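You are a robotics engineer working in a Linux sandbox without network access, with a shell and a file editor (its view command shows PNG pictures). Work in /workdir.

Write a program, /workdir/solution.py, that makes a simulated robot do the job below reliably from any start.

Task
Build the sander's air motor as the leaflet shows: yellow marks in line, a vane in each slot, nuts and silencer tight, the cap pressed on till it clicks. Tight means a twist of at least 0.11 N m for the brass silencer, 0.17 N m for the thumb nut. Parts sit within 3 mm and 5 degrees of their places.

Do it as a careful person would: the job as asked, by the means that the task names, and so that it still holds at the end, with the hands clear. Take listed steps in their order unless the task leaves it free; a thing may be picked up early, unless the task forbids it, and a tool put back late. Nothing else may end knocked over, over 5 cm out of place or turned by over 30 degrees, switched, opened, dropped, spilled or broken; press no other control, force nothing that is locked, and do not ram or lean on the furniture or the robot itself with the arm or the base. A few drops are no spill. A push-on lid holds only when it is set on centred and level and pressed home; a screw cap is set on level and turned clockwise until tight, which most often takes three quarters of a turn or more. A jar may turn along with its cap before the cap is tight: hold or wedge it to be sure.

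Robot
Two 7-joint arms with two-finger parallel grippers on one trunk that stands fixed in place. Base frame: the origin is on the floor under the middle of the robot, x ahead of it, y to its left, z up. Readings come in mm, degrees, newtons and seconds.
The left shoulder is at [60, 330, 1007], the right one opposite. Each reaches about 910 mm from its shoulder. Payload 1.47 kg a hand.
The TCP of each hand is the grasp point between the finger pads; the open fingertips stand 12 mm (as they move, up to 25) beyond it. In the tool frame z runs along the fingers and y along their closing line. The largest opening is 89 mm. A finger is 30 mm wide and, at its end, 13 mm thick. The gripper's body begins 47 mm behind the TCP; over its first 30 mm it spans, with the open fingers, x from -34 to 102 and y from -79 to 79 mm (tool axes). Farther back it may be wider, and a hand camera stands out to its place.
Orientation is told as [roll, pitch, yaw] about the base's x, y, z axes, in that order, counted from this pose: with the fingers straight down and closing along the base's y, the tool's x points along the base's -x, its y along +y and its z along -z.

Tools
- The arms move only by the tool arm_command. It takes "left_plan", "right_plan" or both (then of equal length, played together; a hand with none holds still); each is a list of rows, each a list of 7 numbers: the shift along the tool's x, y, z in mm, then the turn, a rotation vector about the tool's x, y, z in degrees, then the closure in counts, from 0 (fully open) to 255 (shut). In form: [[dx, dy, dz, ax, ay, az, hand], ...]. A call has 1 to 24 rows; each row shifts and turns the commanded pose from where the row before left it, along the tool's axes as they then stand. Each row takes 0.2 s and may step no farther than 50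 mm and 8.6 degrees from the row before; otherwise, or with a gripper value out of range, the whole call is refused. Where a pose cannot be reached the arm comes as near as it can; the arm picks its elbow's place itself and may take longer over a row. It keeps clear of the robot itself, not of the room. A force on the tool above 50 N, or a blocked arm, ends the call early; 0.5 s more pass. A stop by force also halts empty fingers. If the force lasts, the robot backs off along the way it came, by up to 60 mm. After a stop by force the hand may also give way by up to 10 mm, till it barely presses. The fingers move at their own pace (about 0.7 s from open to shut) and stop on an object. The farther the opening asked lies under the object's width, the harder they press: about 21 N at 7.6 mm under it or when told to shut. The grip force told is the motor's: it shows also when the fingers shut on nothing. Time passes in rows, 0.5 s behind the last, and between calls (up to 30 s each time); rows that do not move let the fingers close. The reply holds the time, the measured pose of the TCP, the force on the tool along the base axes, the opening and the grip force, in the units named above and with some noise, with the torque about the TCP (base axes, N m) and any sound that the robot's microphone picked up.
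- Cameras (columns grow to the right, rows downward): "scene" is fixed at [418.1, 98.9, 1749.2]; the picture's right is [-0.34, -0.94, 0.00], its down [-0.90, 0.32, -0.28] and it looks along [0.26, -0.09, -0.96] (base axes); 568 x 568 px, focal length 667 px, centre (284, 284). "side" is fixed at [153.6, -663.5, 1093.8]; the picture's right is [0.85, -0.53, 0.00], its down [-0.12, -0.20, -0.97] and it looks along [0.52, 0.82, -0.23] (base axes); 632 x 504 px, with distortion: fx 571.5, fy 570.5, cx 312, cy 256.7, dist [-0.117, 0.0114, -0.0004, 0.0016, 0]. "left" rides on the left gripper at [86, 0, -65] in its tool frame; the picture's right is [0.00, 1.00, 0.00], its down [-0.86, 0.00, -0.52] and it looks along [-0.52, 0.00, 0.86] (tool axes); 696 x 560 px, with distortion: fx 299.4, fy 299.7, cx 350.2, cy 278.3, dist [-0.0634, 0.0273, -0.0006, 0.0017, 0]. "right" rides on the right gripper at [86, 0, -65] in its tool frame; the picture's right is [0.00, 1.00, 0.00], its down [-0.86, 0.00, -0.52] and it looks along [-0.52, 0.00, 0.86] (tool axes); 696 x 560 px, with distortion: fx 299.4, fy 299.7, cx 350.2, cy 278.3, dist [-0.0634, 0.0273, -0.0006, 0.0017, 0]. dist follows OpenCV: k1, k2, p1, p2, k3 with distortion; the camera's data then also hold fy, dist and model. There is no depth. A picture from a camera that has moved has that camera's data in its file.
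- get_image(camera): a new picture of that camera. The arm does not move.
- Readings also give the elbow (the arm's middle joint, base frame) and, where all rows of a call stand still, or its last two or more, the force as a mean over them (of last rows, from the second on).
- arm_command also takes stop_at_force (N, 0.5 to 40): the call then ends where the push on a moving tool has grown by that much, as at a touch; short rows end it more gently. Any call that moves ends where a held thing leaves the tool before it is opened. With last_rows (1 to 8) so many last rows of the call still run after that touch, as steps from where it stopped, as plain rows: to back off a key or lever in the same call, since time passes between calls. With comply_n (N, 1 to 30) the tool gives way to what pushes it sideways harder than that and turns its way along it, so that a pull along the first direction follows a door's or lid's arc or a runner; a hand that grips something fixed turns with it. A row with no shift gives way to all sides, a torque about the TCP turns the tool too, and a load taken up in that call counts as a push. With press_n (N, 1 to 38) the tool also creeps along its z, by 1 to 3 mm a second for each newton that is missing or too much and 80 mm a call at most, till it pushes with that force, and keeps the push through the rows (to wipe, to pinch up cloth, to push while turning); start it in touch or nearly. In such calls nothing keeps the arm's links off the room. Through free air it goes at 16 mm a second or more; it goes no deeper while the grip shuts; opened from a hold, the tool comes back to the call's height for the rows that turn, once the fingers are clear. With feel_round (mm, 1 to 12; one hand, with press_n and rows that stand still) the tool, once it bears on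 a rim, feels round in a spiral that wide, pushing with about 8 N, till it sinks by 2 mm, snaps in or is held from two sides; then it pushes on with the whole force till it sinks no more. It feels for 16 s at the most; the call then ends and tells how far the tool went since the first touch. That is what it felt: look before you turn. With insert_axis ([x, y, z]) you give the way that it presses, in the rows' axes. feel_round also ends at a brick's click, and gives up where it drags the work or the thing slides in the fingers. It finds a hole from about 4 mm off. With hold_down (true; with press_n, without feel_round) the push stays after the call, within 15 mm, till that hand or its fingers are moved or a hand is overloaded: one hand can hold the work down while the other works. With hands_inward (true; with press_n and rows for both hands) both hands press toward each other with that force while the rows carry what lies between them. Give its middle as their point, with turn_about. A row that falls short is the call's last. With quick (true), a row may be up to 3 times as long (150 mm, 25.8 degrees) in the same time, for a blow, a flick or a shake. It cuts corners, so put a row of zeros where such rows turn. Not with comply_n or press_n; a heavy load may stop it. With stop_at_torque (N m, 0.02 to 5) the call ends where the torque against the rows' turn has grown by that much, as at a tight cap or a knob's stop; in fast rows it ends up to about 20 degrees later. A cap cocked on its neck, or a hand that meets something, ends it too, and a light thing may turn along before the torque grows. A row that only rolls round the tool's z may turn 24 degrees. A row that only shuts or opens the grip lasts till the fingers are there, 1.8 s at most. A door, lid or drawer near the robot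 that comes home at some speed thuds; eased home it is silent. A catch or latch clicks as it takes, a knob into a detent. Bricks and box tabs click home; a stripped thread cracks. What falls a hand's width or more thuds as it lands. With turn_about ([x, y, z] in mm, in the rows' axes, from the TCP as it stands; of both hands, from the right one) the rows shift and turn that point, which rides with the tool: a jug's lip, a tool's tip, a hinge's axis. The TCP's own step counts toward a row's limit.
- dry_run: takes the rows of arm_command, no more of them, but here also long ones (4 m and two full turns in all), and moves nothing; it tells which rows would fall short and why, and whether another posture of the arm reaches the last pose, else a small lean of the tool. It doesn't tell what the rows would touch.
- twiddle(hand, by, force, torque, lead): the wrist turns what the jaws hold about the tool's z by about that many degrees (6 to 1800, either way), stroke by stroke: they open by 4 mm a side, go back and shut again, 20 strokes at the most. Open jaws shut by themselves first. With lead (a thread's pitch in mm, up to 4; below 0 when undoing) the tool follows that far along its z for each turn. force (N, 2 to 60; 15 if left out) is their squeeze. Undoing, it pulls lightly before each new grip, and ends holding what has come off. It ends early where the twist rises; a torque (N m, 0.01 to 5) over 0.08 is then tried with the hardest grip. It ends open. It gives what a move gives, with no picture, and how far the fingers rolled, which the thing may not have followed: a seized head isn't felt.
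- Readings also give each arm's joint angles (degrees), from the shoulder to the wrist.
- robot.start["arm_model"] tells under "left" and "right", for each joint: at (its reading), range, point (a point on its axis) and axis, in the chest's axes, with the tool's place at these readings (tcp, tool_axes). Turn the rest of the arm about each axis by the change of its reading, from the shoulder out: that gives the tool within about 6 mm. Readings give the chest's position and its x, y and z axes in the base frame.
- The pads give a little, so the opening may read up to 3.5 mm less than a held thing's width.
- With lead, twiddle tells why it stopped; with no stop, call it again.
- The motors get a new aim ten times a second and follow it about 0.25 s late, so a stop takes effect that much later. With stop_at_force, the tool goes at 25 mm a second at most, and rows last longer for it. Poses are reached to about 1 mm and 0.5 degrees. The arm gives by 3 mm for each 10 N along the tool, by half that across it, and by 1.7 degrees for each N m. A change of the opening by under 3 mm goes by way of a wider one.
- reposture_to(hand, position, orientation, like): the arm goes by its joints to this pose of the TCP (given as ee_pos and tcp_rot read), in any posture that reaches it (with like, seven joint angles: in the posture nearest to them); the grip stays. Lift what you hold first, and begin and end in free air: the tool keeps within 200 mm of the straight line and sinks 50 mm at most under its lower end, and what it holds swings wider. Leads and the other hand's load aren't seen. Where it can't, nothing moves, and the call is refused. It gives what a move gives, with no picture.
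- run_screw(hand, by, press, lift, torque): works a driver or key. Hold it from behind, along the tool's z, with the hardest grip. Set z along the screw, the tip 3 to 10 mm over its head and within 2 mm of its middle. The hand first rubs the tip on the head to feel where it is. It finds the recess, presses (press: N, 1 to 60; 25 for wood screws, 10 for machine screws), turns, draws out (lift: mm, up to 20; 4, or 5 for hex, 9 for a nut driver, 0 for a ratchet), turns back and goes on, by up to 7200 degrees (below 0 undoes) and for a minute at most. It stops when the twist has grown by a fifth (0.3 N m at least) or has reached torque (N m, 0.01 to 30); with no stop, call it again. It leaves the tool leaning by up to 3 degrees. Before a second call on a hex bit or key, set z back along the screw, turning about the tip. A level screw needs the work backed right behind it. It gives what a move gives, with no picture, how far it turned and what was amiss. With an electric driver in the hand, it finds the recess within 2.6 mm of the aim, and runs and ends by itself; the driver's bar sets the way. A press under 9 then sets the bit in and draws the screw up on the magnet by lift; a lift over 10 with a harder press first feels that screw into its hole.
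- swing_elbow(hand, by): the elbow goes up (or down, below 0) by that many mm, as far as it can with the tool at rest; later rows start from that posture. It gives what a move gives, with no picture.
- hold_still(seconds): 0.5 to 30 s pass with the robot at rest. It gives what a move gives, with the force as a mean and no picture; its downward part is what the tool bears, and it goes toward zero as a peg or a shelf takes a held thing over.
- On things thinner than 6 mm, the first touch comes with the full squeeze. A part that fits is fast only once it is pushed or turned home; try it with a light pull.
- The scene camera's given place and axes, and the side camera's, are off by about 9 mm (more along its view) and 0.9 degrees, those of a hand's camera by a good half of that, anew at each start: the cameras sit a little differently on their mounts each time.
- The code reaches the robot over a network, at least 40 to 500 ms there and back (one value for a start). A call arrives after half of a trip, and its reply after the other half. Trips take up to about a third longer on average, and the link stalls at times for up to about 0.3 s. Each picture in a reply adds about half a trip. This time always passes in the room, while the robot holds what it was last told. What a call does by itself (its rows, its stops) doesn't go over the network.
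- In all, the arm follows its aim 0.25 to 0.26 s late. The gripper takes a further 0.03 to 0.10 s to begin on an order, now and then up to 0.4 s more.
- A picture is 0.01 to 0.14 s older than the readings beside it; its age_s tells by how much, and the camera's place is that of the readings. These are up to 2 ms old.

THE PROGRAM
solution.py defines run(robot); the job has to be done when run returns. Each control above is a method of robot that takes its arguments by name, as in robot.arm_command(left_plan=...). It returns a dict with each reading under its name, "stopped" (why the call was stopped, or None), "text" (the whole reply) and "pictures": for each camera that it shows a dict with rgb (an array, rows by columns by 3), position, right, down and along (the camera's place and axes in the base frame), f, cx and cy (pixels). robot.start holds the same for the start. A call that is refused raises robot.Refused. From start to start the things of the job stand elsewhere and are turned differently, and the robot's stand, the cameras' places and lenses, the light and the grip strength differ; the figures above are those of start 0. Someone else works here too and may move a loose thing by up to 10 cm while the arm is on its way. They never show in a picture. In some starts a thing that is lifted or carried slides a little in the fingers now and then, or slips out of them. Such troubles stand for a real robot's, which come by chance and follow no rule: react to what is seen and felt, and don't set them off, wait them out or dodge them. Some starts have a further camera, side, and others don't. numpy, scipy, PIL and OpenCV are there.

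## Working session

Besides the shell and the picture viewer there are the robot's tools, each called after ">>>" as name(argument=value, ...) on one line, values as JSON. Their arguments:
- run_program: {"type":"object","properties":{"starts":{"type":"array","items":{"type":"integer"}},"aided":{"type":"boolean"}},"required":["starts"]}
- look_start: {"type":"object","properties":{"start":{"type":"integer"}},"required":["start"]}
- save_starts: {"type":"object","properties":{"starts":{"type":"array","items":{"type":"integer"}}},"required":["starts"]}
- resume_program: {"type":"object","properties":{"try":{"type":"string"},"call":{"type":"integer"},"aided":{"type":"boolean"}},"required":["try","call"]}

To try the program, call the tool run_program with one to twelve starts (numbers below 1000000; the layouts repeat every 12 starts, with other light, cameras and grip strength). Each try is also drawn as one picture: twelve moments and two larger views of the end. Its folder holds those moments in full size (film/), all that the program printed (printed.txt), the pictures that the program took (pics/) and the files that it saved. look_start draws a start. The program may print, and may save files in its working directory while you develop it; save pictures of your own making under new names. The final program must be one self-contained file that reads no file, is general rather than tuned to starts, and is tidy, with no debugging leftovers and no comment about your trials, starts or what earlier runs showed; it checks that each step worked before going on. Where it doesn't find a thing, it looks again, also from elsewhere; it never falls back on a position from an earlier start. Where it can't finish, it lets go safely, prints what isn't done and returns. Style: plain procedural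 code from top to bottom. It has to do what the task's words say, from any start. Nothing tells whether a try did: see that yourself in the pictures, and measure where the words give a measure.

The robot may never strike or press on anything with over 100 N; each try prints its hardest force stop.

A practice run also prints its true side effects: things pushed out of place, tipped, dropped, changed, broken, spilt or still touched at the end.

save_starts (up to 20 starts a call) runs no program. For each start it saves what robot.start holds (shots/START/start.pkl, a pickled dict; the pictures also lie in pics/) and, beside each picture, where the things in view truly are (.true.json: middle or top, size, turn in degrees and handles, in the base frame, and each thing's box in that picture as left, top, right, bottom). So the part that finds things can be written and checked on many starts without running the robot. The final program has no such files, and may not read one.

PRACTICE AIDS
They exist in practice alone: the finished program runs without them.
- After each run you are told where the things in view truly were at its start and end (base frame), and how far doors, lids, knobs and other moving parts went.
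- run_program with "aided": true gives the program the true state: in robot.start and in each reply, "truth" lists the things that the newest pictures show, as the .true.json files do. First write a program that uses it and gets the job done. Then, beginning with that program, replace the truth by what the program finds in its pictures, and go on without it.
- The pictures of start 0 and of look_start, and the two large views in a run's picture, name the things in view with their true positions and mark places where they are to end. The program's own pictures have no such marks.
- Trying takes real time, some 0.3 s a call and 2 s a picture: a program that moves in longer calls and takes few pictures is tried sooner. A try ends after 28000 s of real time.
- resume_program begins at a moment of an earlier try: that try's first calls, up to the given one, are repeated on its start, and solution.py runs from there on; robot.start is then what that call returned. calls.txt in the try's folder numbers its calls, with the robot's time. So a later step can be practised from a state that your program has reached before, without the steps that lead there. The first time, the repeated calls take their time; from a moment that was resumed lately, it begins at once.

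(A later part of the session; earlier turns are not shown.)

```bash
cd /workdir && cat src/a_head.py src/b_spot.py
```

```text
"""Builds the sander's air motor: bearing, rotor, cylinder, five vanes, end plate,
bearing, two thumb nuts, dust cap and silencer, in the leaflet's order.

Lengths are in mm, angles in degrees, forces in N. A pose is a 4 x 4 matrix. A part's
own frame has its origin in the middle of its foot and z up.
"""
import contextlib

import cv2
import numpy as np
from scipy.spatial.transform import Rotation

HANDS = ("left", "right")
OTHER = {"left": "right", "right": "left"}
SIDE = {"left": 1, "right": -1}

# The housing's frame lies in its top face, on the motor's axis; the yellow mark is at -x.
BENCH_Z = 740.0
HOUSING_HEIGHT = 38.0
STUD_Y = (45.0, -45.0)
STUD_TOP = 51.0
PORT_Y = -93.8
ROTOR_Z, PLATE_Z, NUT_Z, CAP_Z, SILENCER_Z = -21.8, 32.0, 42.0, 42.0, -7.0  # the feet of seated parts
NUT_PITCH, SILENCER_PITCH = 1.0, 1.34
THREAD_START = 6.3  # how high over its seat a nut or the silencer rests before it is turned
NUT_TORQUE, SILENCER_TORQUE = 0.24, 0.17  # N m, with a margin over the 0.17 and 0.11 that count as tight
VANE_PITCH = 38.3
ATTEMPTS = 8  # at each step
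SEEN = 0.42  # the share of a part's edges that must show where it is believed to be

# What the program knows about the robot and the room; filled in as it goes.
state = {}


class Trouble(Exception):
    """A step cannot be done."""


class Mishap(Trouble):
    """An attempt at a step went wrong; another one may work."""


# ---------------------------------------------------------------- poses

def pose(place=(0, 0, 0), turn=(0, 0, 0)):
    """The pose with this origin and this rotation vector."""
    result = np.eye(4)
    result[:3, :3] = Rotation.from_rotvec(turn, degrees=True).as_matrix()
    result[:3, 3] = place
    return result


def upright(place, yaw=0.0):
    return pose(place, (0, 0, yaw))


def raised(frame, height):
    return pose((0, 0, height)) @ frame


def inverse(frame):
    return np.linalg.inv(frame)


def carry(frame, points):
    """Points of a frame, told in the frame that it stands in."""
    return np.asarray(points, float) @ frame[:3, :3].T + frame[:3, 3]


def turn_of(frame):
    return Rotation.from_matrix(frame[:3, :3]).as_rotvec(degrees=True)


def yaw_of(frame):
    return np.degrees(np.arctan2(frame[1, 0] - frame[0, 1], frame[0, 0] + frame[1, 1]))


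def tilt_of(frame):
    return np.degrees(np.arccos(np.clip(frame[..., 2, 2], -1, 1)))


def stands(frame):
    return tilt_of(frame) < 8


def gap(a, b):
    """The distance between two poses, seen from above."""
    return np.linalg.norm(a[..., :2, 3] - b[..., :2, 3], axis=-1)


def wrap(angle, period=360.0):
    return (angle + period / 2) % period - period / 2


FINGERS_DOWN = pose(turn=(0, 180, 0))


# ---------------------------------------------------------------- pictures

def camera_pose(picture):
    result = np.eye(4)
    result[:3] = np.transpose([picture[key] for key in ("right", "down", "along", "position")])
    result[:3, :3] = Rotation.from_matrix(result[:3, :3]).as_matrix()
    return result


def pixels(view, points):
    """Where points of the base frame lie in a view."""
    local = (points - view["eye"][:3, 3]) @ view["eye"][:3, :3]
    depth = np.maximum(local[..., 2], 1.0)
    x, y = np.clip(local[..., 0] / depth, -2, 2), np.clip(local[..., 1] / depth, -2, 2)
    k1, k2, p1, p2, k3 = view.get("dist", np.zeros(5))
    r = x * x + y * y
    scale = 1 + r * (k1 + r * (k2 + r * k3))
    u = x * scale + 2 * p1 * x * y + p2 * (r + 2 * x * x)
    v = y * scale + 2 * p2 * x * y + p1 * (r + 2 * y * y)
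    return np.stack([view["f"] * u + view["cx"], view.get("fy", view["f"]) * v + view["cy"]], -1)


def colours(view, places, method=cv2.INTER_LINEAR):
    """A view's colours at a two-dimensional array of pixel places."""
    return cv2.remap(view["image"], places.astype(np.float32), None, method)


def from_above(view, xs, ys, z):
    """The level plane at height z as a view shows it; rows run along x, columns along y."""
    x, y = np.meshgrid(xs, ys, indexing="ij")
    return colours(view, pixels(view, np.stack([x, y, np.full_like(x, z)], -1)))


def white_balance(view):
    """Channel gains that give the bench mat, which fills most of a view, its true green."""
    found = from_above(view, np.arange(500, 850, 5.0), np.arange(-350, 350, 5.0), BENCH_Z).reshape(-1, 3)
    found = found[found.sum(1) > 120]
    return (np.array([102, 120, 106.5]) / np.median(found, 0)).astype(np.float32)


def ramp(value, zero, one):
    return np.clip((value - zero) / (one - zero), 0, 1)


def materials(image):
    """How much each pixel looks like each material, from 0 to 1."""
    level = np.log(np.maximum(image, 0) + 6)
    red, blue = level[..., 0] - level[..., 1], level[..., 2] - level[..., 1]
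    light = level.mean(-1) - np.log(115.0)
    seen = ramp(light, -2.4, -1.8)
    grey = ramp(np.hypot(red, blue + 0.01), 0.14, 0.07)
    return {
        "mat": ramp(np.hypot(red + 0.16, blue + 0.11), 0.14, 0.07) * ramp(light, -1.2, -0.8),
        "grey": grey * ramp(light, -0.9, -0.5),
        "steel": ramp(np.hypot(red, blue), 0.13, 0.07) * ramp(light, -1.7, -1.3),
        "white": grey * ramp(light, -0.2, 0.1),
        "dark": ramp(light, -0.15, -0.5) * ramp(np.hypot(red, blue), 0.5, 0.3) * ramp(light, -2.9, -2.7),
        "red": ramp(red, 0.5, 0.75) * ramp(blue, -0.45, -0.3) * seen,
        "reddish": ramp(red, 0.02, 0.2) * ramp(red + 0.8 * blue, -0.02, 0.1) * seen,
        "brown": (ramp(red, 0.05, 0.2) * ramp(blue + 0.2 * red, 0, -0.08) * ramp(blue + 1.2 * red, -0.25, -0.12)
                  * ramp(light, -1.5, -1.1)),
        "brass": ramp(blue, -0.25, -0.45) * ramp(red, 0.7, 0.5) * ramp(red, -0.05, 0.05) * seen,
        "blue": ramp(blue, 0.2, 0.4) * seen,
    }


# ---------------------------------------------------------------- finding things by colour

def circle(radius, centre=(0, 0), count=24):
    angle = np.arange(count) * 2 * np.pi / count
    return np.stack([np.cos(angle), np.sin(angle)], 1) * radius + centre


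def disc(radius, centre=(0, 0)):
    return np.vstack([circle(radius, centre, 12), circle(radius / 2, centre, 6)])


def box(half_x, half_y, centre=(0, 0), count=10):
    s = np.linspace(-1, 1, count)
    one = np.ones(count)
    sides = [(s, one), (s, -one), (one, s), (-one, s)]
    return np.vstack([np.stack(side, 1) for side in sides]) * (half_x, half_y) + centre


def flange(grow=0.0):
    """Points and outward normals round the outline of the cylinder and the end plate."""
    slope = np.degrees(np.arcsin((29.35 - 9.85) / 45))
    points, normals = [], []
    for angle, share in [(7, 0), (19, 0), (45, 1), (75, 1)] + [(slope, s) for s in np.arange(0.08, 1, 0.14)]:
        normal = np.array([np.cos(np.radians(angle)), np.sin(np.radians(angle))])
        point = normal * (29.35 - 19.5 * share + grow) + (0, 45 * share)
        for mirror in ((1, 1), (-1, 1), (1, -1), (-1, -1)):
            points.append(point * mirror)
            normals.append(normal * mirror)
    return np.array(points), np.array(normals)


def pattern(kind):
    """A thing seen from above: its height, its period in yaw and its patches of material."""
    if kind == "bearing":
        return 10, 0, [("reddish", circle(11)), ("mat", circle(22)), ("not red", disc(4))]
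    if kind == "cap":
        return 13, 0, [("red", disc(19)), ("mat", circle(29))]
    if kind == "nut":
        return 15, 0, [("brass", disc(9)[:12]), ("mat", circle(19))]
    if kind == "cylinder":
        return 32, 360, [("blue", flange(-3)[0]), ("not blue", flange(7)[0]),
                         ("marked", disc(2, (-25.5, 0)))]
    if kind == "plate":
        return 10, 180, [("grey", flange(-3)[0]), ("mat", flange(6)[0])]
    if kind == "housing":
        return HOUSING_HEIGHT, 360, [("dark", box(29, 81, (0, -26))), ("not dark", box(42, 96, (0, -26))),
                                     ("marked", disc(2, (-32, 0)))]
    if kind == "vane block":
        return 20, 180, [("white", box(19, 95, count=20)), ("mat", box(31, 107, count=20))]
    return 32, 360, [("grey", box(27, 55)), ("not white", box(40, 68)), ("brass", disc(7, (0, -34)))]


def spot(view, kind, near=None, within=600.0, count=1):
    """The best matches for a thing in a view, as (score, pose), the best one first."""
    height, period, patches = pattern(kind)
    step, rim = 1.5, 90
    low, high = np.array([440.0, -480.0]), np.array([1000.0, 480.0])
    if near is not None:
        low, high = near[:2, 3] - within, near[:2, 3] + within
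    xs, ys = (np.arange(a - rim * step, b + rim * step, step) for a, b in zip(low, high))
    maps = materials(from_above(view, xs, ys, state["bench"] + height))
    maps["marked"] = 0.3 + 0.7 * maps["brass"]
    layers = [1 - maps[name[4:]] if name.startswith("not ") else maps[name] for name, _ in patches]
    layers = [cv2.GaussianBlur(layer, (0, 0), 0.7).ravel() for layer in layers]

    def best_of(rows, columns, yaws):
        scores = np.ones((len(rows), len(yaws)))
        for index, yaw in enumerate(yaws):
            live = np.arange(len(rows))
            for layer, (_, points) in zip(layers, patches):
                cells = np.rint(points @ upright((0, 0, 0), yaw)[:2, :2].T / step).astype(int)
                places = (rows * len(ys) + columns)[live, None] + cells @ (len(ys), 1)
                scores[live, index] *= layer[places].mean(1)
                live = live[scores[live, index] > 0.25]
        return scores.max(1), yaws[scores.argmax(1)]

    stride = 3 if period else 1
    rows, columns = (a.ravel() for a in np.mgrid[rim:len(xs) - rim:stride, rim:len(ys) - rim:stride])
    promise = cv2.blur(layers[0].reshape(len(xs), -1), (25, 25))[rows, columns] + 1e-6
    keep = promise >= min(0.05, promise.max())
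    rows, columns = rows[keep], columns[keep]
    scores, yaws = best_of(rows, columns, np.arange(0, max(period, 1), 7.5))
    scores[scores <= 0.25] = 0
    found = []
    for _ in range(count):
        at = scores.argmax()
        near_rows, near_columns = (a.ravel() for a in np.mgrid[-4:5, -4:5])
        near_rows = np.clip(near_rows + rows[at], rim, len(xs) - rim - 1)
        near_columns = np.clip(near_columns + columns[at], rim, len(ys) - rim - 1)
        fine, fine_yaws = best_of(near_rows, near_columns, yaws[at] + np.arange(-9, 10, 1.5) * (period > 0))
        top = fine >= 0.97 * fine.max()
        place = (xs[near_rows[top]].mean(), ys[near_columns[top]].mean(), state["bench"])
        found.append((fine.max() * (scores[at] > 0), upright(place, wrap(fine_yaws[top].mean(), period or 1))))
        scores[np.hypot(rows - rows[at], columns - columns[at]) * step < 24] = 0
    return sorted(found, key=lambda match: -match[0])
```

```bash
cd /workdir && cat src/c_fit.py src/c_stray.py
```

```text
# ---------------------------------------------------------------- measuring things by their edges

# An edge sample is a row of twelve numbers: its place, its direction, the way out of the
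# thing, and the colour weights that are higher inside than outside (zeros: any contrast).
DARK, BRIGHT, ANY = (-0.33, -0.33, -0.33), (0.33, 0.33, 0.33), (0, 0, 0)
RED, NOT_RED, BRASS = (1, -0.7, -0.3), (-1, 0.7, 0.3), (0.9, 0.1, -1)
BLUE, NOT_GREEN = (-0.4, -0.6, 1), (1.2, -1.4, 0.5)


def samples(places, along, out, colour):
    return np.hstack([np.broadcast_to(part, np.shape(places)) for part in (places, along, out, colour)])


def rim(points, normals, z, colour, eye=None, low=None):
    """A level edge. With an eye, the side facing it is left out or, with low, drawn at that height."""
    edges = samples(np.c_[points, np.full(len(points), z)], np.c_[normals[:, ::-1] * (-1, 1), 0 * points[:, 0]],
                    np.c_[normals, 0 * points[:, 0]], colour)
    if eye is None:
        return edges
    facing = ((eye[:2] - points) * normals).sum(1) > 0
    if low is None:
        return edges[~facing]
    edges[facing, 2] = low
    return edges


def ring(radius, z, colour, centre=(0, 0), count=32, eye=None, low=None):
    return rim(circle(radius, centre, count), circle(1, count=count), z, colour, eye, low)


def oblong(half, z, colour, centre=(0, 0), corner=0.0, counts=(4, 4), eye=None, low=None):
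    points, normals = [], []
    for axis in (0, 1):
        for sign in (1, -1):
            normal = sign * np.eye(2)[axis]
            for s in np.linspace(-1, 1, counts[axis]):
                points.append(normal * half + abs(normal[::-1]) * s * (half[1 - axis] - corner) + centre)
                normals.append(normal)
    return rim(np.array(points), np.array(normals), z, colour, eye, low)


def flanks(bottom, top, colour, eye, count=7):
    """The two outlines of a cone between two (radius, height) pairs."""
    slope = (top[0] - bottom[0]) / (top[1] - bottom[1])
    cosine = (bottom[0] + slope * (eye[2] - bottom[1])) / np.linalg.norm(eye[:2])
    edges = [np.zeros((0, 12))]
    for sign in (1, -1) if abs(cosine) < 0.55 else ():
        angle = np.arctan2(eye[1], eye[0]) + sign * np.arccos(cosine)
        out = np.array([np.cos(angle), np.sin(angle), 0])
        a, b = (out * radius + (0, 0, z) for radius, z in (bottom, top))
        edges.append(samples(np.linspace(a, b, count), (b - a) / np.linalg.norm(b - a), out, colour))
    return np.vstack(edges)


def moved(frame, edges):
    turn = frame[:3, :3].T
    return np.hstack([carry(frame, edges[:, :3]), edges[:, 3:6] @ turn, edges[:, 6:9] @ turn, edges[:, 9:]])


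def sight_at(edges, eye, z):
    """Where the lines of sight to edge samples cross the height z."""
    share = (z - edges[:, 2:3]) / (eye[2] - edges[:, 2:3])
    return edges[:, :2] + (eye[:2] - edges[:, :2]) * share


def prism(points, low, high, taper=1.0):
    return np.vstack([np.c_[points, np.full(len(points), low)], np.c_[points * taper, np.full(len(points), high)]])


# Each part as convex pieces.
SOLIDS = {
    "bearing": [prism(circle(16), 0, 10)],
    "rotor": [prism(circle(4.6), 0.5, 11), prism(circle(6), 11, 67), prism(circle(19.9), 22, 53.3)],
    "cylinder": [prism(flange()[0], 0, 32)],
    "vane": [prism(box(5.9, 1.7, count=2), 0, 31.2)],
    "plate": [prism(flange()[0], 0, 10), prism(circle(19.5), 10, 15)],
    "nut": [prism(circle(7.9), 0.3, 7), prism(circle(12.2), 7.5, 17.5)],
    "cap": [np.vstack([prism(circle(22.4), 0.5, 12), prism(circle(20.5), 0.5, 14)])],
    "silencer": [prism(circle(5), 0, 7), prism(circle(11.4), 7.3, 17.7), prism(circle(9.8), 18, 41.5, 0.65)],
}
EDGE_COLOUR = {"bearing": NOT_GREEN, "rotor": NOT_GREEN, "cylinder": BLUE, "vane": RED, "plate": NOT_GREEN,
               "nut": BRASS, "cap": RED, "silencer": BRASS}

# The holes that tell a part's foot from its top: radius and height.
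FOOT_HOLES = {"nut": (3.9, 0), "cap": (19.4, 0.2), "plate": (7.8, 0)}
TOP_HOLES = {"nut": (3.65, 18), "plate": (16.7, 14)}


def silhouette(kind, eye):
    """The edges of a part that show from an eye on any side of it, both in the part's frame."""
    axes = Rotation.align_vectors([np.vstack(SOLIDS[kind]).mean(0) - eye], [(0, 0, 1)])[0].as_matrix()

    def flat(points):
        local = (points - eye) @ axes
        return (200 * local[:, :2] / local[:, 2:]).astype(np.float32)

    hulls = [piece[cv2.convexHull(flat(piece), returnPoints=False)[:, 0]] for piece in SOLIDS[kind]]
    parts = []
    for hull in hulls:
        sides = np.roll(hull, -1, 0) - hull
        lengths = np.linalg.norm(sides, axis=1)
        ends = np.cumsum(lengths)
        marks = np.arange(0.7, ends[-1], max(1.6, ends[-1] / 60))
        side = np.searchsorted(ends, marks)
        along = sides[side] / lengths[side, None]
        places = hull[side] + along * (marks - ends[side] + lengths[side])[:, None]
        out = np.cross(along, places - eye)
        out *= (np.sign((out * (places - hull.mean(0))).sum(1)) / np.linalg.norm(out, axis=1))[:, None]
        shown = [all(cv2.pointPolygonTest(flat(other), point.tolist(), True) < -0.5 for other in hulls if other is not hull)
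                 for point in flat(places)]
        parts.append(samples(places, along, out, EDGE_COLOUR[kind])[shown])
    holes = FOOT_HOLES if axes[2, 2] > 0 else TOP_HOLES
    if kind in holes and abs(axes[2, 2]) > 0.35:
        parts.append(ring(*holes[kind], DARK, count=40, eye=eye))
    face = 0 if axes[2, 2] > 0 else 1
    if kind == "bearing" and abs(axes[2, 2]) > 0.35:
        parts += [ring(13.05, 0.1 + 9.8 * face, RED, count=60), ring(9.05, 0.1 + 9.8 * face, NOT_RED, count=40)]
    if kind == "cylinder":
        parts.append(ring(24.1, 32 * face, DARK, (2.7, 0)))
    return np.vstack(parts)


def outline(kind, eye):
    """The edges of a thing that show from an eye, both in the thing's frame."""
    if kind.startswith("fallen "):
        parts = [silhouette(kind.split()[1], eye)]
    elif kind == "housing":
        base = [oblong((49.35, 107.2), -28.0, BRIGHT, (0, -26), 8, (20, 10), eye, -29.9)]
        base += [ring(2.0, -23.9, DARK, (x, y - 26), 8) for x in (-40.9, 40.9) for y in (-99, 99)]
        base = np.vstack(base)
        base = base[(abs(sight_at(base, eye, 0) - (0, -26)) > (35.5, 87.5)).any(1)]
        parts = [base, oblong((33.8, 85.8), -0.7, DARK, (0, -26), 12, (24, 12), eye),
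                 ring(6.2, -0.5, DARK, (0, PORT_Y), 12),
                 oblong((2.2, 4.2), 0, BRASS, (-32, 0), 1, (4, 2), eye)]
    elif kind == "bearing":
        parts = [ring(13.05, 9.9, RED, count=40), ring(9.05, 9.9, NOT_RED)]
    elif kind in ("rotor", "slots"):
        slot = oblong((6.3, 2.3), 53.3, DARK, (13.65, 0), 1.3, (2, 5))[2:]
        slots = np.vstack([moved(upright((0, 0, 0), 72 * k), slot) for k in range(5)])
        shaft = [np.linalg.norm(sight_at(slots, eye, z), axis=1) for z in (57, 62, 68)]
        parts = [slots[np.min(shaft, 0) > 7]]
        if kind == "rotor":
            parts += [ring(19.95, 53.2, ANY, eye=eye, low=22.3), flanks((19.95, 26), (19.95, 50), ANY, eye)]
        else:
            parts.append(ring(19.95, 53.2, BRIGHT, count=40)[np.arange(40) % 8 > 0])
    elif kind == "cylinder":
        parts = [rim(*flange(), 31.8, BLUE, eye, 1.0), ring(24.1, 31.9, DARK, (2.7, 0)),
                 oblong((2.9, 4.05), 32.1, BRASS, (-25.3, 0), 1, (3, 3), eye)]
        parts += [ring(4.2, 31.9, DARK, (0, y), 12) for y in STUD_Y]
    elif kind == "plate":
        parts = [rim(*flange(), 10.0, ANY, eye, 0.8), ring(16.7, 14.0, DARK, count=24, eye=eye)]
        parts += [ring(3.2, 10.0, DARK, (0, y), 12) for y in STUD_Y]
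    elif kind == "nut":
        parts = [ring(12.0, 17.5, BRASS, eye=eye, low=7.0), ring(3.65, 18.0, DARK, count=12),
                 flanks((12.2, 8), (12.2, 16), BRASS, eye, 5)]
    elif kind == "cap":
        parts = [ring(22.3, 12.8, RED, count=48, eye=eye, low=1.2), flanks((22.4, 2), (22.4, 11), RED, eye, 4)]
    elif kind == "silencer":
        foot = ring(11.1, 7.5, BRASS, count=24)
        parts = [ring(6.5, 40.6, BRASS, count=20, eye=eye), flanks((8.7, 27), (6.7, 39), BRASS, eye),
                 foot[((eye - foot[:, :3]) * foot[:, 6:9]).sum(1) > 0], flanks((11.3, 9), (11.3, 16), BRASS, eye, 4)]
    else:
        corners = np.array([(5.8, 1.6), (-5.8, 1.6), (-5.8, -1.6), (5.8, -1.6)])
        across = np.array([eye[1], -eye[0]]) / np.linalg.norm(eye[:2])
        parts = [oblong((5.8, 1.6), 31.2, RED, (0, 0), 0.7, (2, 6), eye)]
        for sign in (1, -1):
            corner = corners[(corners @ across * sign).argmax()]
            parts.append(samples(np.linspace([*corner, 14], [*corner, 29], 8), (0, 0, 1), [*across * sign, 0], RED))
    return np.vstack(parts)


def fingertip(opening):
    """How far the fingertips stand beyond the TCP."""
    return np.interp(opening, (0, 8, 19, 33, 47, 61, 75, 89), (24.5, 24.7, 25.3, 24.8, 23.4, 21.0, 17.0, 12.4))


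def in_sight(view, points):
    """Which points lie in a view's picture and are not hidden by that hand."""
    places = pixels(view, points)
    shown = ((places > 5) & (places < np.array(view["image"].shape[1::-1]) - 6)).all(1)
    if "tool" in view:
        to_tool = inverse(view["tool"])
        eye, local = carry(to_tool, view["eye"][:3, 3]), carry(to_tool, points)
        x, y, z = np.moveaxis(eye + (local - eye) * np.linspace(0.3, 1, 30)[:, None, None], -1, 0)
        fingers = (abs(x) < 16) & (abs(abs(y) - view["opening"] / 2 - 9) < 10) & (z < fingertip(view["opening"]) + 1)
        shown &= ~(fingers | (abs(x) < 36) & (z < -45)).any(0)
    return shown


def seen_edges(view, kind, frame):
    """A thing's visible edges in its own frame, with their places and outward normals in the picture."""
    edges = outline(kind, carry(inverse(frame), view["eye"][:3, 3]))
    edges = edges[in_sight(view, carry(frame, edges[:, :3]))]
    at = moved(frame, edges)
    places = pixels(view, at[:, :3])
    normals = (pixels(view, at[:, :3] + 0.05 * at[:, 3:6]) - places)[:, ::-1] * (1, -1)
    normals *= np.sign((normals * (pixels(view, at[:, :3] + 0.05 * at[:, 6:9]) - places)).sum(1))[:, None]
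    return edges, places, normals / (np.linalg.norm(normals, axis=1)[:, None] + 1e-12)


def contrast(inside, outside, weights):
    """The step in colour across edge samples, as a share of the brightness there."""
    step = inside - outside
    size = np.where(weights.any(-1), (step * weights).sum(-1), 0.45 * np.linalg.norm(step, axis=-1))
    return size / (np.maximum(inside, outside).mean(-1) + 40)


def search(view, kind, frame, guesses):
    """Of several poses near a frame, the one whose edges show best."""
    edges, _, normals = seen_edges(view, kind, frame)
    if len(edges) < 8:
        return frame
    soft = dict(view, image=cv2.GaussianBlur(view["image"], (0, 0), 1.0))
    guesses = np.array(guesses)
    places = pixels(view, edges[:, :3] @ guesses[:, :3, :3].transpose(0, 2, 1) + guesses[:, None, :3, 3])
    steps = contrast(colours(soft, places - 1.8 * normals), colours(soft, places + 1.8 * normals), edges[:, 9:])
    return guesses[np.tanh(steps / 0.15).sum(1).argmax()]


def match_edges(view, kind, frame, reach):
    """For each visible edge sample, the best edge within reach pixels across it."""
    edges, places, normals = seen_edges(view, kind, frame)
    if not len(edges):
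        return edges[:, :3], places, normals, np.zeros(0, bool)
    offsets = np.arange(-reach - 1, reach + 1.01, 0.25)
    line = places[:, None] + offsets[:, None] * normals[:, None]
    sideways = (normals[:, ::-1] * (1, -1))[:, None]
    profile = sum(colours(view, line + s * sideways, cv2.INTER_CUBIC) for s in (-1, 0, 1)) / 3
    level = profile.mean((1, 2))[:, None] + 40
    steps = profile[:, :-6] - profile[:, 6:]
    weights = edges[:, None, 9:]
    steps = np.where(weights.any(-1), (steps * weights).sum(-1), 0.45 * np.linalg.norm(steps, axis=-1)) / level
    offsets = offsets[3:-3]
    best = np.clip((steps * np.exp(-0.5 * (offsets / reach) ** 2)).argmax(1), 1, len(offsets) - 2)
    every = np.arange(len(best))
    for _ in range(4):
        best = np.clip(best + np.argmax([steps[every, best + k] for k in (-1, 0, 1)], 0) - 1, 1, len(offsets) - 2)
    before, peak, after = (steps[every, best + k] for k in (-1, 0, 1))
    shift = offsets[best] + 0.25 * np.clip((before - after) / (2 * (before - 2 * peak + after) - 1e-9), -1, 1)
    return edges[:, :3], places + normals * shift[:, None], normals, (peak >= np.maximum(before, after)) & (peak > 0.02)


def misfit(view, frame, matches):
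    points, places, normals, good = matches
    return ((pixels(view, carry(frame, points)) - places) * normals).sum(1)[good]


def robust_step(errors_at, values, spread, scale):
    """One outlier-proof Gauss-Newton step; the values are held toward zero by their spread."""
    errors = errors_at(values)
    slopes = np.transpose([(errors_at(values + 1e-3 * unit) - errors) * 1e3 for unit in np.eye(len(values))])
    pull = 1 / np.asarray(spread, float) ** 2
    step = np.zeros(len(values))
    for _ in range(8):
        weighted = slopes.T / (1 + ((errors + slopes @ step) / scale) ** 2)
        step = -np.linalg.solve(weighted @ slopes + np.diag(pull), weighted @ errors + pull * values)
    return values + step


def fit(views, kind, frame, spread, about=None, reaches=(5, 3, 2, 1.5)):
    """Refines a thing's pose on its edges. Spread tells how far it may shift along and turn about
    the axes of `about`. Gives the pose and, for each edge sample, whether it was found there."""
    about = frame if about is None else about
    rest = inverse(about) @ frame
    values = np.zeros(6)

    def placed(v):
        return about @ pose(v[:3], v[3:]) @ rest

    def errors(v):
        return np.concatenate([misfit(view, placed(v), found) for view, found in zip(views, matches)])

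    for reach in reaches:
        matches = [match_edges(view, kind, placed(values), reach) for view in views]
        found = np.concatenate([match[3] for match in matches])
        if found.sum() < 8:
            return frame, np.zeros(1, bool)
        values = robust_step(errors, values, spread, max(0.4, reach / 4))
    found[np.flatnonzero(found)] = abs(errors(values)) < (0.8 if len(views) == 1 else 1.2)
    return placed(values), found


def shifts(frame, reach, step, yaws=(0,)):
    """Poses round a frame in the level plane."""
    spun = [frame @ upright((0, 0, 0), yaw) for yaw in yaws]
    grid = np.arange(-reach, reach + step / 2, step)
    guesses = np.repeat(np.array(spun)[None], len(grid) ** 2, 0)
    guesses[..., :2, 3] += np.array([(x, y) for x in grid for y in grid])[:, None]
    return guesses.reshape(-1, 4, 4)



# ---------------------------------------------------------------- parts that have fallen

# The materials that a part shows, and the things that show the same ones.
STEEL = ("bearing", "rotor", "plate", "housing", "vane block", "rotor block")
LOOKS = {
    "bearing": (("reddish", "steel"), STEEL + ("cap", "vane")), "rotor": (("steel",), STEEL), "plate": (("steel",), STEEL),
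    "cylinder": (("blue",), ()), "vane": (("brown",), ("vane", "silencer", "cap", "bearing")), "cap": (("red",), ("bearing", "vane")),
    "nut": (("brass",), ("nut", "silencer", "vane")), "silencer": (("brass",), ("nut", "vane")),
}

# The ways a part may lie, as turns from upright.
ON_FLANK = [turn_of(pose(turn=(0, 90, 0)) @ upright((0, 0, 0), yaw)) for yaw in (25.7, 180)]
RESTS = {
    "bearing": [(0, 0, 0), (0, 90, 0)], "rotor": [(0, 90, 0)], "cylinder": [(0, 0, 0), *ON_FLANK],
    "vane": [(0, 0, 0), (90, 0, 0), (0, 90, 0)], "plate": [(0, 0, 0), (180, 0, 0)],
    "nut": [(0, 0, 0), (0, 54, 0), (0, 90, 0), (0, 180, 0)], "cap": [(0, 0, 0), (0, 90, 0), (0, 180, 0)],
    "silencer": [(0, 0, 0), (0, 101, 0)],
}
MIDDLE = {"bearing": 5, "rotor": 36.5, "cylinder": 16, "vane": 15.6, "plate": 6, "nut": 11, "cap": 7, "silencer": 22}
FIXTURES = {
    "housing": [prism(box(34, 86, (0, -26), 2), -28, 0), prism(box(49.5, 107.5, (0, -26), 2), -38, -27)]
               + [prism(circle(3, (0, y), 8), 0, STUD_TOP) for y in STUD_Y],
    "vane block": [prism(box(24, 100, count=2), 0, 20)], "rotor block": [prism(box(32, 60, count=2), 0, 32)],
}
MARKS = {"housing": [prism(box(3, 4.5, (-32, 0), 2), -28, 0)], "cylinder": [prism(box(4, 4.5, (-26, 0), 2), 0, 32)]}


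def kind_of(name):
    return name.rstrip(" 12345")


def middle_of(kind, frame):
    return carry(frame, (0, 0, MIDDLE[kind]))


def lowest(kind, frame):
    return carry(frame, np.vstack(SOLIDS[kind]))[:, 2].min()


def floor_at(place):
    """The height of whatever is known to lie at a spot of the bench."""
    heights = [state["bench"]]
    for name, frame in state["things"].items():
        for piece in {**SOLIDS, **FIXTURES}[kind_of(name)]:
            points = carry(frame, piece).astype(np.float32)
            if cv2.pointPolygonTest(cv2.convexHull(points[:, :2].copy()), place[:2].tolist(), False) > 0:
                heights.append(points[:, 2].max())
    return float(max(heights))


def cover(view, grid, pieces, frame):
    """The cells of a grid on the bench that convex pieces hide in a view."""
    xs, ys = grid
    mask = np.zeros((len(xs), len(ys)), np.uint8)
    for piece in pieces:
        cells = (sight_at(carry(frame, piece), view["eye"][:3, 3], state["bench"]) - (xs[0], ys[0])) / (xs[1] - xs[0])
        cv2.fillConvexPoly(mask, cv2.convexHull(np.rint(cells[:, ::-1].clip(-9999, 9999)).astype(np.int32)), 1)
    return mask


def grown(mask, cells):
    return cv2.dilate(mask, cv2.getStructuringElement(cv2.MORPH_ELLIPSE, (2 * int(cells) + 1,) * 2))


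def patches(view, kind, centre, half, step, near):
    """The patches of a part's colour on the bench that no known thing accounts for, as
    (place, mask), and the grid of those masks. Large ones near a place come first."""
    grid = [np.arange(c - h, c + h, step) for c, h in zip(centre, half)]
    maps = materials(from_above(view, *grid, state["bench"]))
    shown, alike = LOOKS[kind]
    mask = (np.max([maps[material] for material in shown], 0) > 0.5).astype(np.uint8)
    known, explained = np.zeros_like(mask), np.zeros_like(mask)
    for name, frame in state["things"].items():
        area = cover(view, grid, {**SOLIDS, **FIXTURES}[kind_of(name)], frame)
        known |= area
        explained |= area if kind_of(name) in alike else cover(view, grid, MARKS.get(name, []), frame)
    mask = cv2.morphologyEx(mask & (1 - grown(explained, 2.4)), cv2.MORPH_CLOSE, np.ones((3, 3), np.uint8))
    usual = np.prod(np.sort(np.ptp(np.vstack(SOLIDS[kind]), axis=0))[:2])
    found = []
    for contour in cv2.findContours(mask, cv2.RETR_EXTERNAL, cv2.CHAIN_APPROX_NONE)[0]:
        patch = cv2.fillPoly(np.zeros_like(mask), [contour], 1)
        if not 0.3 * usual < np.count_nonzero(patch) * step ** 2 < 3000 + 6 * usual:
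            continue
        border = grown(patch, 12 / step) > grown(patch, 4 / step)
        if np.maximum(maps["mat"], known)[border].mean() > 0.45:
            rows, columns = np.nonzero(patch)
            found.append((np.array([grid[0][rows].mean(), grid[1][columns].mean(), state["bench"]]), patch))
    return sorted(found, key=lambda item: (60 + np.linalg.norm((item[0] - near)[:2])) / np.sqrt(item[1].sum())), grid


def make_out(views, kind, near):
    """The pose of a part that lies anyhow near a place, from views of it; None where they show none."""
    sightings, matrix, vector = [], np.zeros((3, 3)), np.zeros(3)
    for view in views:
        found, grid = patches(view, kind, near[:2], (110, 110), 0.7, near)
        if found:
            ray = found[0][0] - view["eye"][:3, 3]
            across = np.eye(3) - np.outer(ray, ray) / (ray @ ray)
            matrix, vector = matrix + across, vector + across @ found[0][0]
            sightings.append((view, grid, found[0][1]))
    if len(sightings) < 2:
        return None

    def overlap(frame):
        pairs = [(cover(view, grid, SOLIDS[kind], frame), patch) for view, grid, patch in sightings]
        return np.mean([(a & b).sum() / (a | b).sum() for a, b in pairs])

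    centre, fits = np.linalg.solve(matrix, vector), []
    for rest in RESTS[kind]:
        lying = pose(turn=rest) @ pose((0, 0, -MIDDLE[kind]))
        z = floor_at(centre) - lowest(kind, lying)
        resting = (*np.linalg.solve(matrix[:2, :2], vector[:2] - matrix[:2, 2] * z), z)
        for place, spread, trust in ((resting, (5, 5, 0.1, 0.1, 0.1, 8), 1), (centre, (5, 5, 5, 5, 5, 8), 0.75)):
            best = max(range(0, 360, 10), key=lambda yaw: overlap(upright(place, yaw) @ lying))
            for yaw in (best, best + 180):
                frame, found = fit(views, "fallen " + kind, upright(place, yaw) @ lying, spread, pose(place), (8, 5, 3, 2, 1.5))
                sunk = lowest(kind, frame) < state["bench"] - 1.2
                fits.append((trust * (found.sum() - 0.4 * len(found)) * overlap(frame) - 999 * sunk, found.mean(), frame))
                print(f"    {kind} {rest} {trust} score {fits[-1][0]:.0f} iou {overlap(frame):.2f} share {found.mean():.2f} of {len(found)} tilt {tilt_of(frame):.0f} low {lowest(kind, frame):.1f}")  # dbg
    _, share, frame = max(fits, key=lambda item: item[0])
    if stands(frame) and abs(frame[2, 3] - floor_at(frame[:3, 3])) < 3:
        frame = upright((*frame[:2, 3], floor_at(frame[:3, 3])), yaw_of(frame))
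    return frame if share > SEEN else None
```

```bash
cd /workdir && cat src/d_move.py
```

```text
# ---------------------------------------------------------------- the arms

ARM_LENGTH = 640.0  # from shoulder to wrist, a little short of stretched


def command(name, **arguments):
    try:
        reply = getattr(state["robot"], name)(**arguments)
    except state["robot"].Refused as refusal:
        raise Mishap(f"the robot refused: {refusal}") from refusal
    if "time" in reply:
        state["reading"] = reply
        state["heard"] += str(reply.get("heard", ""))
    return reply


def tool(hand):
    """The measured pose of a hand."""
    result = pose(state["reading"][hand + "_ee_pos"])
    result[:3, :3] = Rotation.from_euler("xyz", state["reading"][hand + "_tcp_rot"], degrees=True).as_matrix()
    return result @ FINGERS_DOWN


def opening(hand):
    return state["reading"][hand + "_grip_width"]


def force(hand):
    return np.array(state["reading"][hand + "_contact_force"], float)


def joint(hand, number):
    return state["reading"][hand + "_joint angles"][number - 1]


def wrist_offset(hand, frame):
    """From the last joint to the shoulder, along each of the tool's axes."""
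    way = state["shoulder"][hand] - frame[..., :3, 3] + 247 * frame[..., :3, 2]
    return np.einsum("...i,...ij->j...", way, frame[..., :3, :3])


def stretch(hand, frame):
    """The distance from shoulder to wrist that a pose needs."""
    x, y, z = wrist_offset(hand, frame)
    return np.hypot(np.hypot(x, y) - 76, z)


def roll(hand, frame):
    """About how far the last joint stands from its lower end at a pose, from 0 to 360."""
    x, y, _ = wrist_offset(hand, frame)
    return SIDE[hand] * np.degrees(np.arctan2(y, x)) % 360


def droop(hand, frame):
    """The sine of the angle by which the hand hangs down from the forearm, with the elbow up."""
    fingers, length = frame[..., :3, 2], stretch(hand, frame)
    way = frame[..., :3, 3] - 247 * fingers - state["shoulder"][hand]
    far = np.linalg.norm(way[..., :2], axis=-1)
    dip = np.arccos(np.clip((351 ** 2 + length ** 2 - 298 ** 2) / (2 * 351 * length), -1, 1)) + np.radians(12.7)
    slope = np.arctan2(way[..., 2], far) - dip
    return np.sin(slope) * (fingers[..., :2] * way[..., :2]).sum(-1) / far - np.cos(slope) * fingers[..., 2]


def bearing_of(hand, frame):
    way = frame[..., :3, 3] - state["shoulder"][hand]
    return np.degrees(np.arctan2(way[..., 1], way[..., 0]))


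def within_reach(hand, frame):
    """The pose, drawn toward the shoulder as far as the arm needs."""
    frame = frame.copy()
    way = state["shoulder"][hand][:2] - frame[:2, 3]
    for _ in range(100):
        if stretch(hand, frame) <= ARM_LENGTH + 4:
            break
        frame[:2, 3] += 2 * way / np.linalg.norm(way)
    return frame


def hand_pose(place, yaw, lean=(0, 0, 0)):
    return pose(place, lean) @ upright((0, 0, 0), yaw) @ FINGERS_DOWN


def yaw_and_lean(frame):
    level = frame @ FINGERS_DOWN
    yaw = yaw_of(level)
    return yaw, turn_of(level @ upright((0, 0, 0), -yaw))


def line(hand, start, goal, step, turns=0):
    """Poses from start to goal, no farther apart than a row may be."""
    (yaw, lean), (end_yaw, end_lean) = yaw_and_lean(start), yaw_and_lean(goal)
    swing = wrap(end_yaw - yaw) + 360 * turns
    angle = np.hypot(swing, np.linalg.norm(end_lean - lean))
    count = int(np.ceil(max(np.linalg.norm(goal[:3, 3] - start[:3, 3]) / step, angle / 7.8, 1e-6)))
    return [within_reach(hand, hand_pose(start[:3, 3] + s * (goal[:3, 3] - start[:3, 3]), yaw + s * swing,
                                         lean + s * (end_lean - lean))) for s in np.arange(1, count + 1) / count]


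def resume_aim(hand):
    """Takes up the commanded pose anew, from the measured one and the arm's give."""
    frame = tool(hand)
    push = force(hand) @ frame[:3, :3]
    state["aim"][hand] = frame @ pose(-push * (0.15, 0.15, 0.3) * (np.linalg.norm(push) > 2.5))


def beyond(error, scatter):
    """The part of an error that is worth correcting, given the arm's scatter."""
    return error * max(0.2, 1 - scatter / (np.linalg.norm(error) + 1e-9))


def follow(hand, poses, **options):
    """Plays poses as rows, split where they lie too far apart. Tells why that was stopped, or None."""
    path = [state["aim"][hand]]
    for frame in poses:
        start = path[-1]
        step = inverse(start) @ frame
        count = int(max(np.linalg.norm(step[:3, 3]) / 48, np.linalg.norm(turn_of(step)) / 8.4)) + 1
        path += [start @ pose(s * step[:3, 3], s * turn_of(step)) for s in np.arange(1, count + 1) / count]
    for first in range(1, len(path), 24):
        rows = []
        for frame in path[first:first + 24]:
            step = inverse(state["aim"][hand]) @ frame
            rows.append([*map(float, step[:3, 3]), *map(float, turn_of(step)), state["closure"][hand]])
            state["aim"][hand] = frame
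        stopped = command("arm_command", **{hand + "_plan": rows}, **options)["stopped"]
        if stopped or "press_n" in options:
            resume_aim(hand)
            return stopped
    if np.linalg.norm(force(hand)) < 2.5:
        miss = inverse(state["aim"][hand]) @ tool(hand)
        state["aim"][hand] = state["aim"][hand] @ pose(beyond(miss[:3, 3], 1.0), beyond(turn_of(miss), 0.5))
    return None


def move(hand, goal, step=20.0, **options):
    """A straight move that turns the hand the short way."""
    return follow(hand, line(hand, state["aim"][hand], goal, step), **options)


def arrived(hand, goal):
    miss = inverse(goal) @ tool(hand)
    return np.linalg.norm(miss[:3, 3]) < 5 and np.linalg.norm(turn_of(miss)) < 2.5


def descend(hand, goal, step, limit):
    """A move straight down that ends at a touch. Tells whether it did."""
    stopped = move(hand, goal, step, stop_at_force=limit)
    if stopped and gap(tool(hand), goal) < 2:
        state["aim"][hand] = raised(goal, state["aim"][hand][2, 3] - goal[2, 3])
    return bool(stopped)


def lift(hand, height):
    move(hand, raised(state["aim"][hand], height), 10)


def ask_opening(hand, width):
    """Sets the opening that the fingers go to during the next rows."""
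    state["closure"][hand] = int(np.clip(round((88.9 - width) / 0.35), 0, 255))


def set_fingers(hand, width):
    """Opens or shuts the fingers to a width, and waits for them."""
    ask_opening(hand, width)
    follow(hand, [state["aim"][hand]])


def hand_points(width):
    """Points on the fingers, the gripper's body and its camera, in the tool's frame."""
    tip, half = fingertip(width), width / 2
    levels = [(tip - back, 15, half, half + 13 + back / 6) for back in (0, 4, 8, 12, 16, 24, 32)]
    levels += [(tip - 50, 17, half, half + 30), (-47, 34, 0, half + 36), (-77, 34, 0, 79)]
    points = [(x, sign * y, z) for z, wide, inner, outer in levels for x in np.linspace(-wide, wide, 5)
              for y in np.linspace(inner, outer, 3) for sign in (1, -1)]
    points += [(x, y, z) for x in (50, 70, 86, 104) for y in (-22, 0, 22) for z in (-47, -80)]
    for radius, z in ((50, -80), (50, -100), (50, -125), (50, -155), (55, -200), (75, -247)):
        points += [(x, y, z) for x, y in circle(radius, count=18)]
    return np.array(points)


def holding(hand):
    """Tells whether the fingers still stand as wide as the part that they took."""
    return abs(opening(hand) - state["held"][hand]["width"] + 0.5) < 2.8


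def check_hold(hand):
    if hand in state["held"] and not holding(hand):
        raise Mishap(f"the {kind_of(state['held'][hand]['name'])} slipped in the fingers")


def route(hand, goal):
    """Poses that lead up, across above everything on the bench, and down to a goal."""
    start, points = state["aim"][hand], hand_points(20)
    if hand in state["held"]:
        held = state["held"][hand]
        points = np.vstack([points, carry(held["pose"], np.vstack(SOLIDS[kind_of(held["name"])]))])

    def above(frame):
        return within_reach(hand, raised(frame, max(0, state["bench"] + 122 - carry(frame, points)[:, 2].min())))

    def wound(frame, about):
        return about + wrap(SIDE[hand] * (yaw_and_lean(frame)[0] - bearing_of(hand, frame)) - about)

    winding = wound(goal, roll(hand, goal)) - wound(start, 180 + joint(hand, 7))
    swing = SIDE[hand] * winding + wrap(bearing_of(hand, goal) - bearing_of(hand, start))
    turns = round((swing - wrap(yaw_and_lean(goal)[0] - yaw_and_lean(start)[0])) / 360)
    if not turns and gap(start, goal) < 12 and np.linalg.norm(turn_of(inverse(start) @ goal)) < 12:
        return line(hand, start, goal, 15)
    across = [above(frame) for frame in line(hand, above(start), above(goal), 40, turns)]
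    return line(hand, start, above(start), 22) + across + line(hand, above(goal), goal, 22)


def unwind(hand):
    """Brings an arm that has wound itself up back into its usual posture, high over the bench."""
    home = hand_pose((530, SIDE[hand] * 330, state["bench"] + 290), 180)
    follow(hand, route(hand, home))
    command("swing_elbow", hand=hand, by=250)
    with contextlib.suppress(Mishap):
        command("reposture_to", hand=hand, position=home[:3, 3].tolist(), orientation=[0, 0, 180], like=[0, 0, 0, 116, 0, 64, 0])
    print("  unwound", state["reading"][hand + "_joint angles"])  # dbg
    resume_aim(hand)


def travel(hand, goal, width=None):
    """Goes to a pose by way of free air, with the elbow up. A pose that the arm fails to get to
    is not planned again."""
    if width is not None:
        ask_opening(hand, width)
    goal = within_reach(hand, goal)
    for attempt in range(3):
        if abs(joint(hand, 3)) > 50:
            print("  swing elbow", state["reading"][hand + "_joint angles"], end=" ")  # dbg
            command("swing_elbow", hand=hand, by=250)
            print("  ->", state["reading"][hand + "_joint angles"], (inverse(state["aim"][hand]) @ tool(hand))[:3, 3])  # dbg
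            resume_aim(hand)
        if abs(joint(hand, 3)) > 80 or attempt == 2:
            print("  unwind")  # dbg
            unwind(hand)
        stopped = follow(hand, route(hand, goal))
        check_hold(hand)
        if arrived(hand, goal):
            return
        print("  fell short", attempt, stopped, (inverse(goal) @ tool(hand))[:3, 3], turn_of(inverse(goal) @ tool(hand)), state["reading"][hand + "_joint angles"])  # dbg
        resume_aim(hand)
        if stopped and "left the tool" not in stopped:
            break
    state["barred"][hand].append(goal)
    raise Mishap(f"the {hand} arm did not get to its goal")


def park(hand):
    """Takes a hand out of the other one's way and out of the overhead camera's."""
    goal = hand_pose((400, SIDE[hand] * 470, 1000), SIDE[hand] * 120)
    if gap(state["aim"][hand], goal) > 20:
        travel(hand, goal)


# ---------------------------------------------------------------- the cameras

def make_view(camera, picture):
    view = dict(picture, eye=camera_pose(picture), image=picture["rgb"] * state["gains"][camera])
    if camera in HANDS:
        view["tool"] = view["eye"] @ inverse(state["told mount"][camera])
        view["hand"], view["opening"] = camera, opening(camera)
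    view["eye"] = view["eye"] @ state["mount error"][camera]
    return view


def look(camera):
    return make_view(camera, command("get_image", camera=camera)["pictures"][camera])


def begin(robot):
    start = robot.start
    state.update(robot=robot, reading=start, bench=BENCH_Z, gains={}, housing={}, things={}, held={}, heard="",
                 taken=set(), missed=set(), strayed={}, barred={hand: [] for hand in HANDS}, closure=dict.fromkeys(HANDS, 0))
    state["mount error"] = {camera: np.eye(4) for camera in start["pictures"]}
    state["aim"] = {hand: tool(hand) for hand in HANDS}
    state["told mount"] = {hand: inverse(tool(hand)) @ camera_pose(start["pictures"][hand]) for hand in HANDS}
    state["shoulder"] = {hand: np.add(start["chest position"], start["arm_model"][hand]["point"][0]) for hand in HANDS}
    for camera, picture in start["pictures"].items():
        view = dict(picture, eye=camera_pose(picture), image=picture["rgb"].astype(np.float32))
        state["gains"][camera] = white_balance(view)


def calibrate(hand, guess):
    """Looks at the fixed housing from all sides, to find it and to find how this hand's camera sits."""
    park(OTHER[hand])
    middle = carry(guess, (0, -26, 0))
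    ahead = bearing_of(hand, pose(middle))
    views, matches = [], []
    for turned, tilt in ((300, 8), (230, 22), (160, 8), (90, 20), (25, 12)):
        lean = tilt * np.array([np.sin(np.radians(ahead)), -np.cos(np.radians(ahead)), 0])
        goal = hand_pose(middle + (0, 0, 105), ahead + SIDE[hand] * turned, lean)
        goal[:3, 3] -= 25 * goal[:3, 0] + 30 * goal[:3, 2] * (1, 1, 0)
        travel(hand, goal, 89)
        view = look(hand)
        rough = search(view, "housing", guess, shifts(guess, 36, 2.0, (-2, 0, 2)))
        guesses = np.vstack([shifts(raised(rough, z), 12, 1.5) for z in range(-18, 19, 3)])
        rough = search(view, "housing", rough, guesses)
        found, seen = fit([view], "housing", rough, (5, 5, 5, 1, 1, 3), reaches=(7, 5, 3, 2))
        print("cal", hand, found[:3, 3].round(1), round(seen.mean(), 2))  # dbg
        if seen.mean() > 0.5:
            views.append(view)
            matches.append(match_edges(view, "housing", found, 2))
    if len(views) < 3:
        raise Mishap("the housing could not be measured")

    def mounted(view, v):
        return dict(view, eye=view["eye"] @ pose(v[:3], v[3:6]))

    def housing(v):
        return guess @ pose(v[6:9], v[9:])

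    def errors(v):
        return np.concatenate([misfit(mounted(view, v), housing(v), m) for view, m in zip(views, matches)])

    values = np.zeros(12)
    for scale in (30, 5, 1, 0.5):
        values = robust_step(errors, values, (10, 10, 10, 1, 1, 1, 30, 30, 10, 0.02, 0.02, 5), scale)
    state["things"]["housing"] = state["housing"][hand] = housing(values)
    felt = press((0, -72, 0), hands=[hand])
    guess = raised(housing(values), felt)
    values[6:] = 0
    for scale in (2, 0.5, 0.4, 0.4):
        if scale < 0.5:
            matches = [match_edges(mounted(view, values), "housing", housing(values), 2) for view in views]
        values = robust_step(errors, values, (10, 10, 10, 1, 1, 1, 5, 5, 0.01, 0.01, 0.01, 5), scale)
    print("calibrated", hand, values.round(2), housing(values)[:3, 3].round(2), np.median(abs(errors(values))).round(3))  # dbg
    if np.median(abs(errors(values))) > 0.6 or abs(felt) > 4:
        raise Mishap(f"the {hand} hand's camera could not be calibrated")
    state["mount error"][hand] = state["mount error"][hand] @ pose(values[:3], values[3:6])
    state["housing"][hand] = upright(housing(values)[:3, 3], yaw_of(housing(values)))
```

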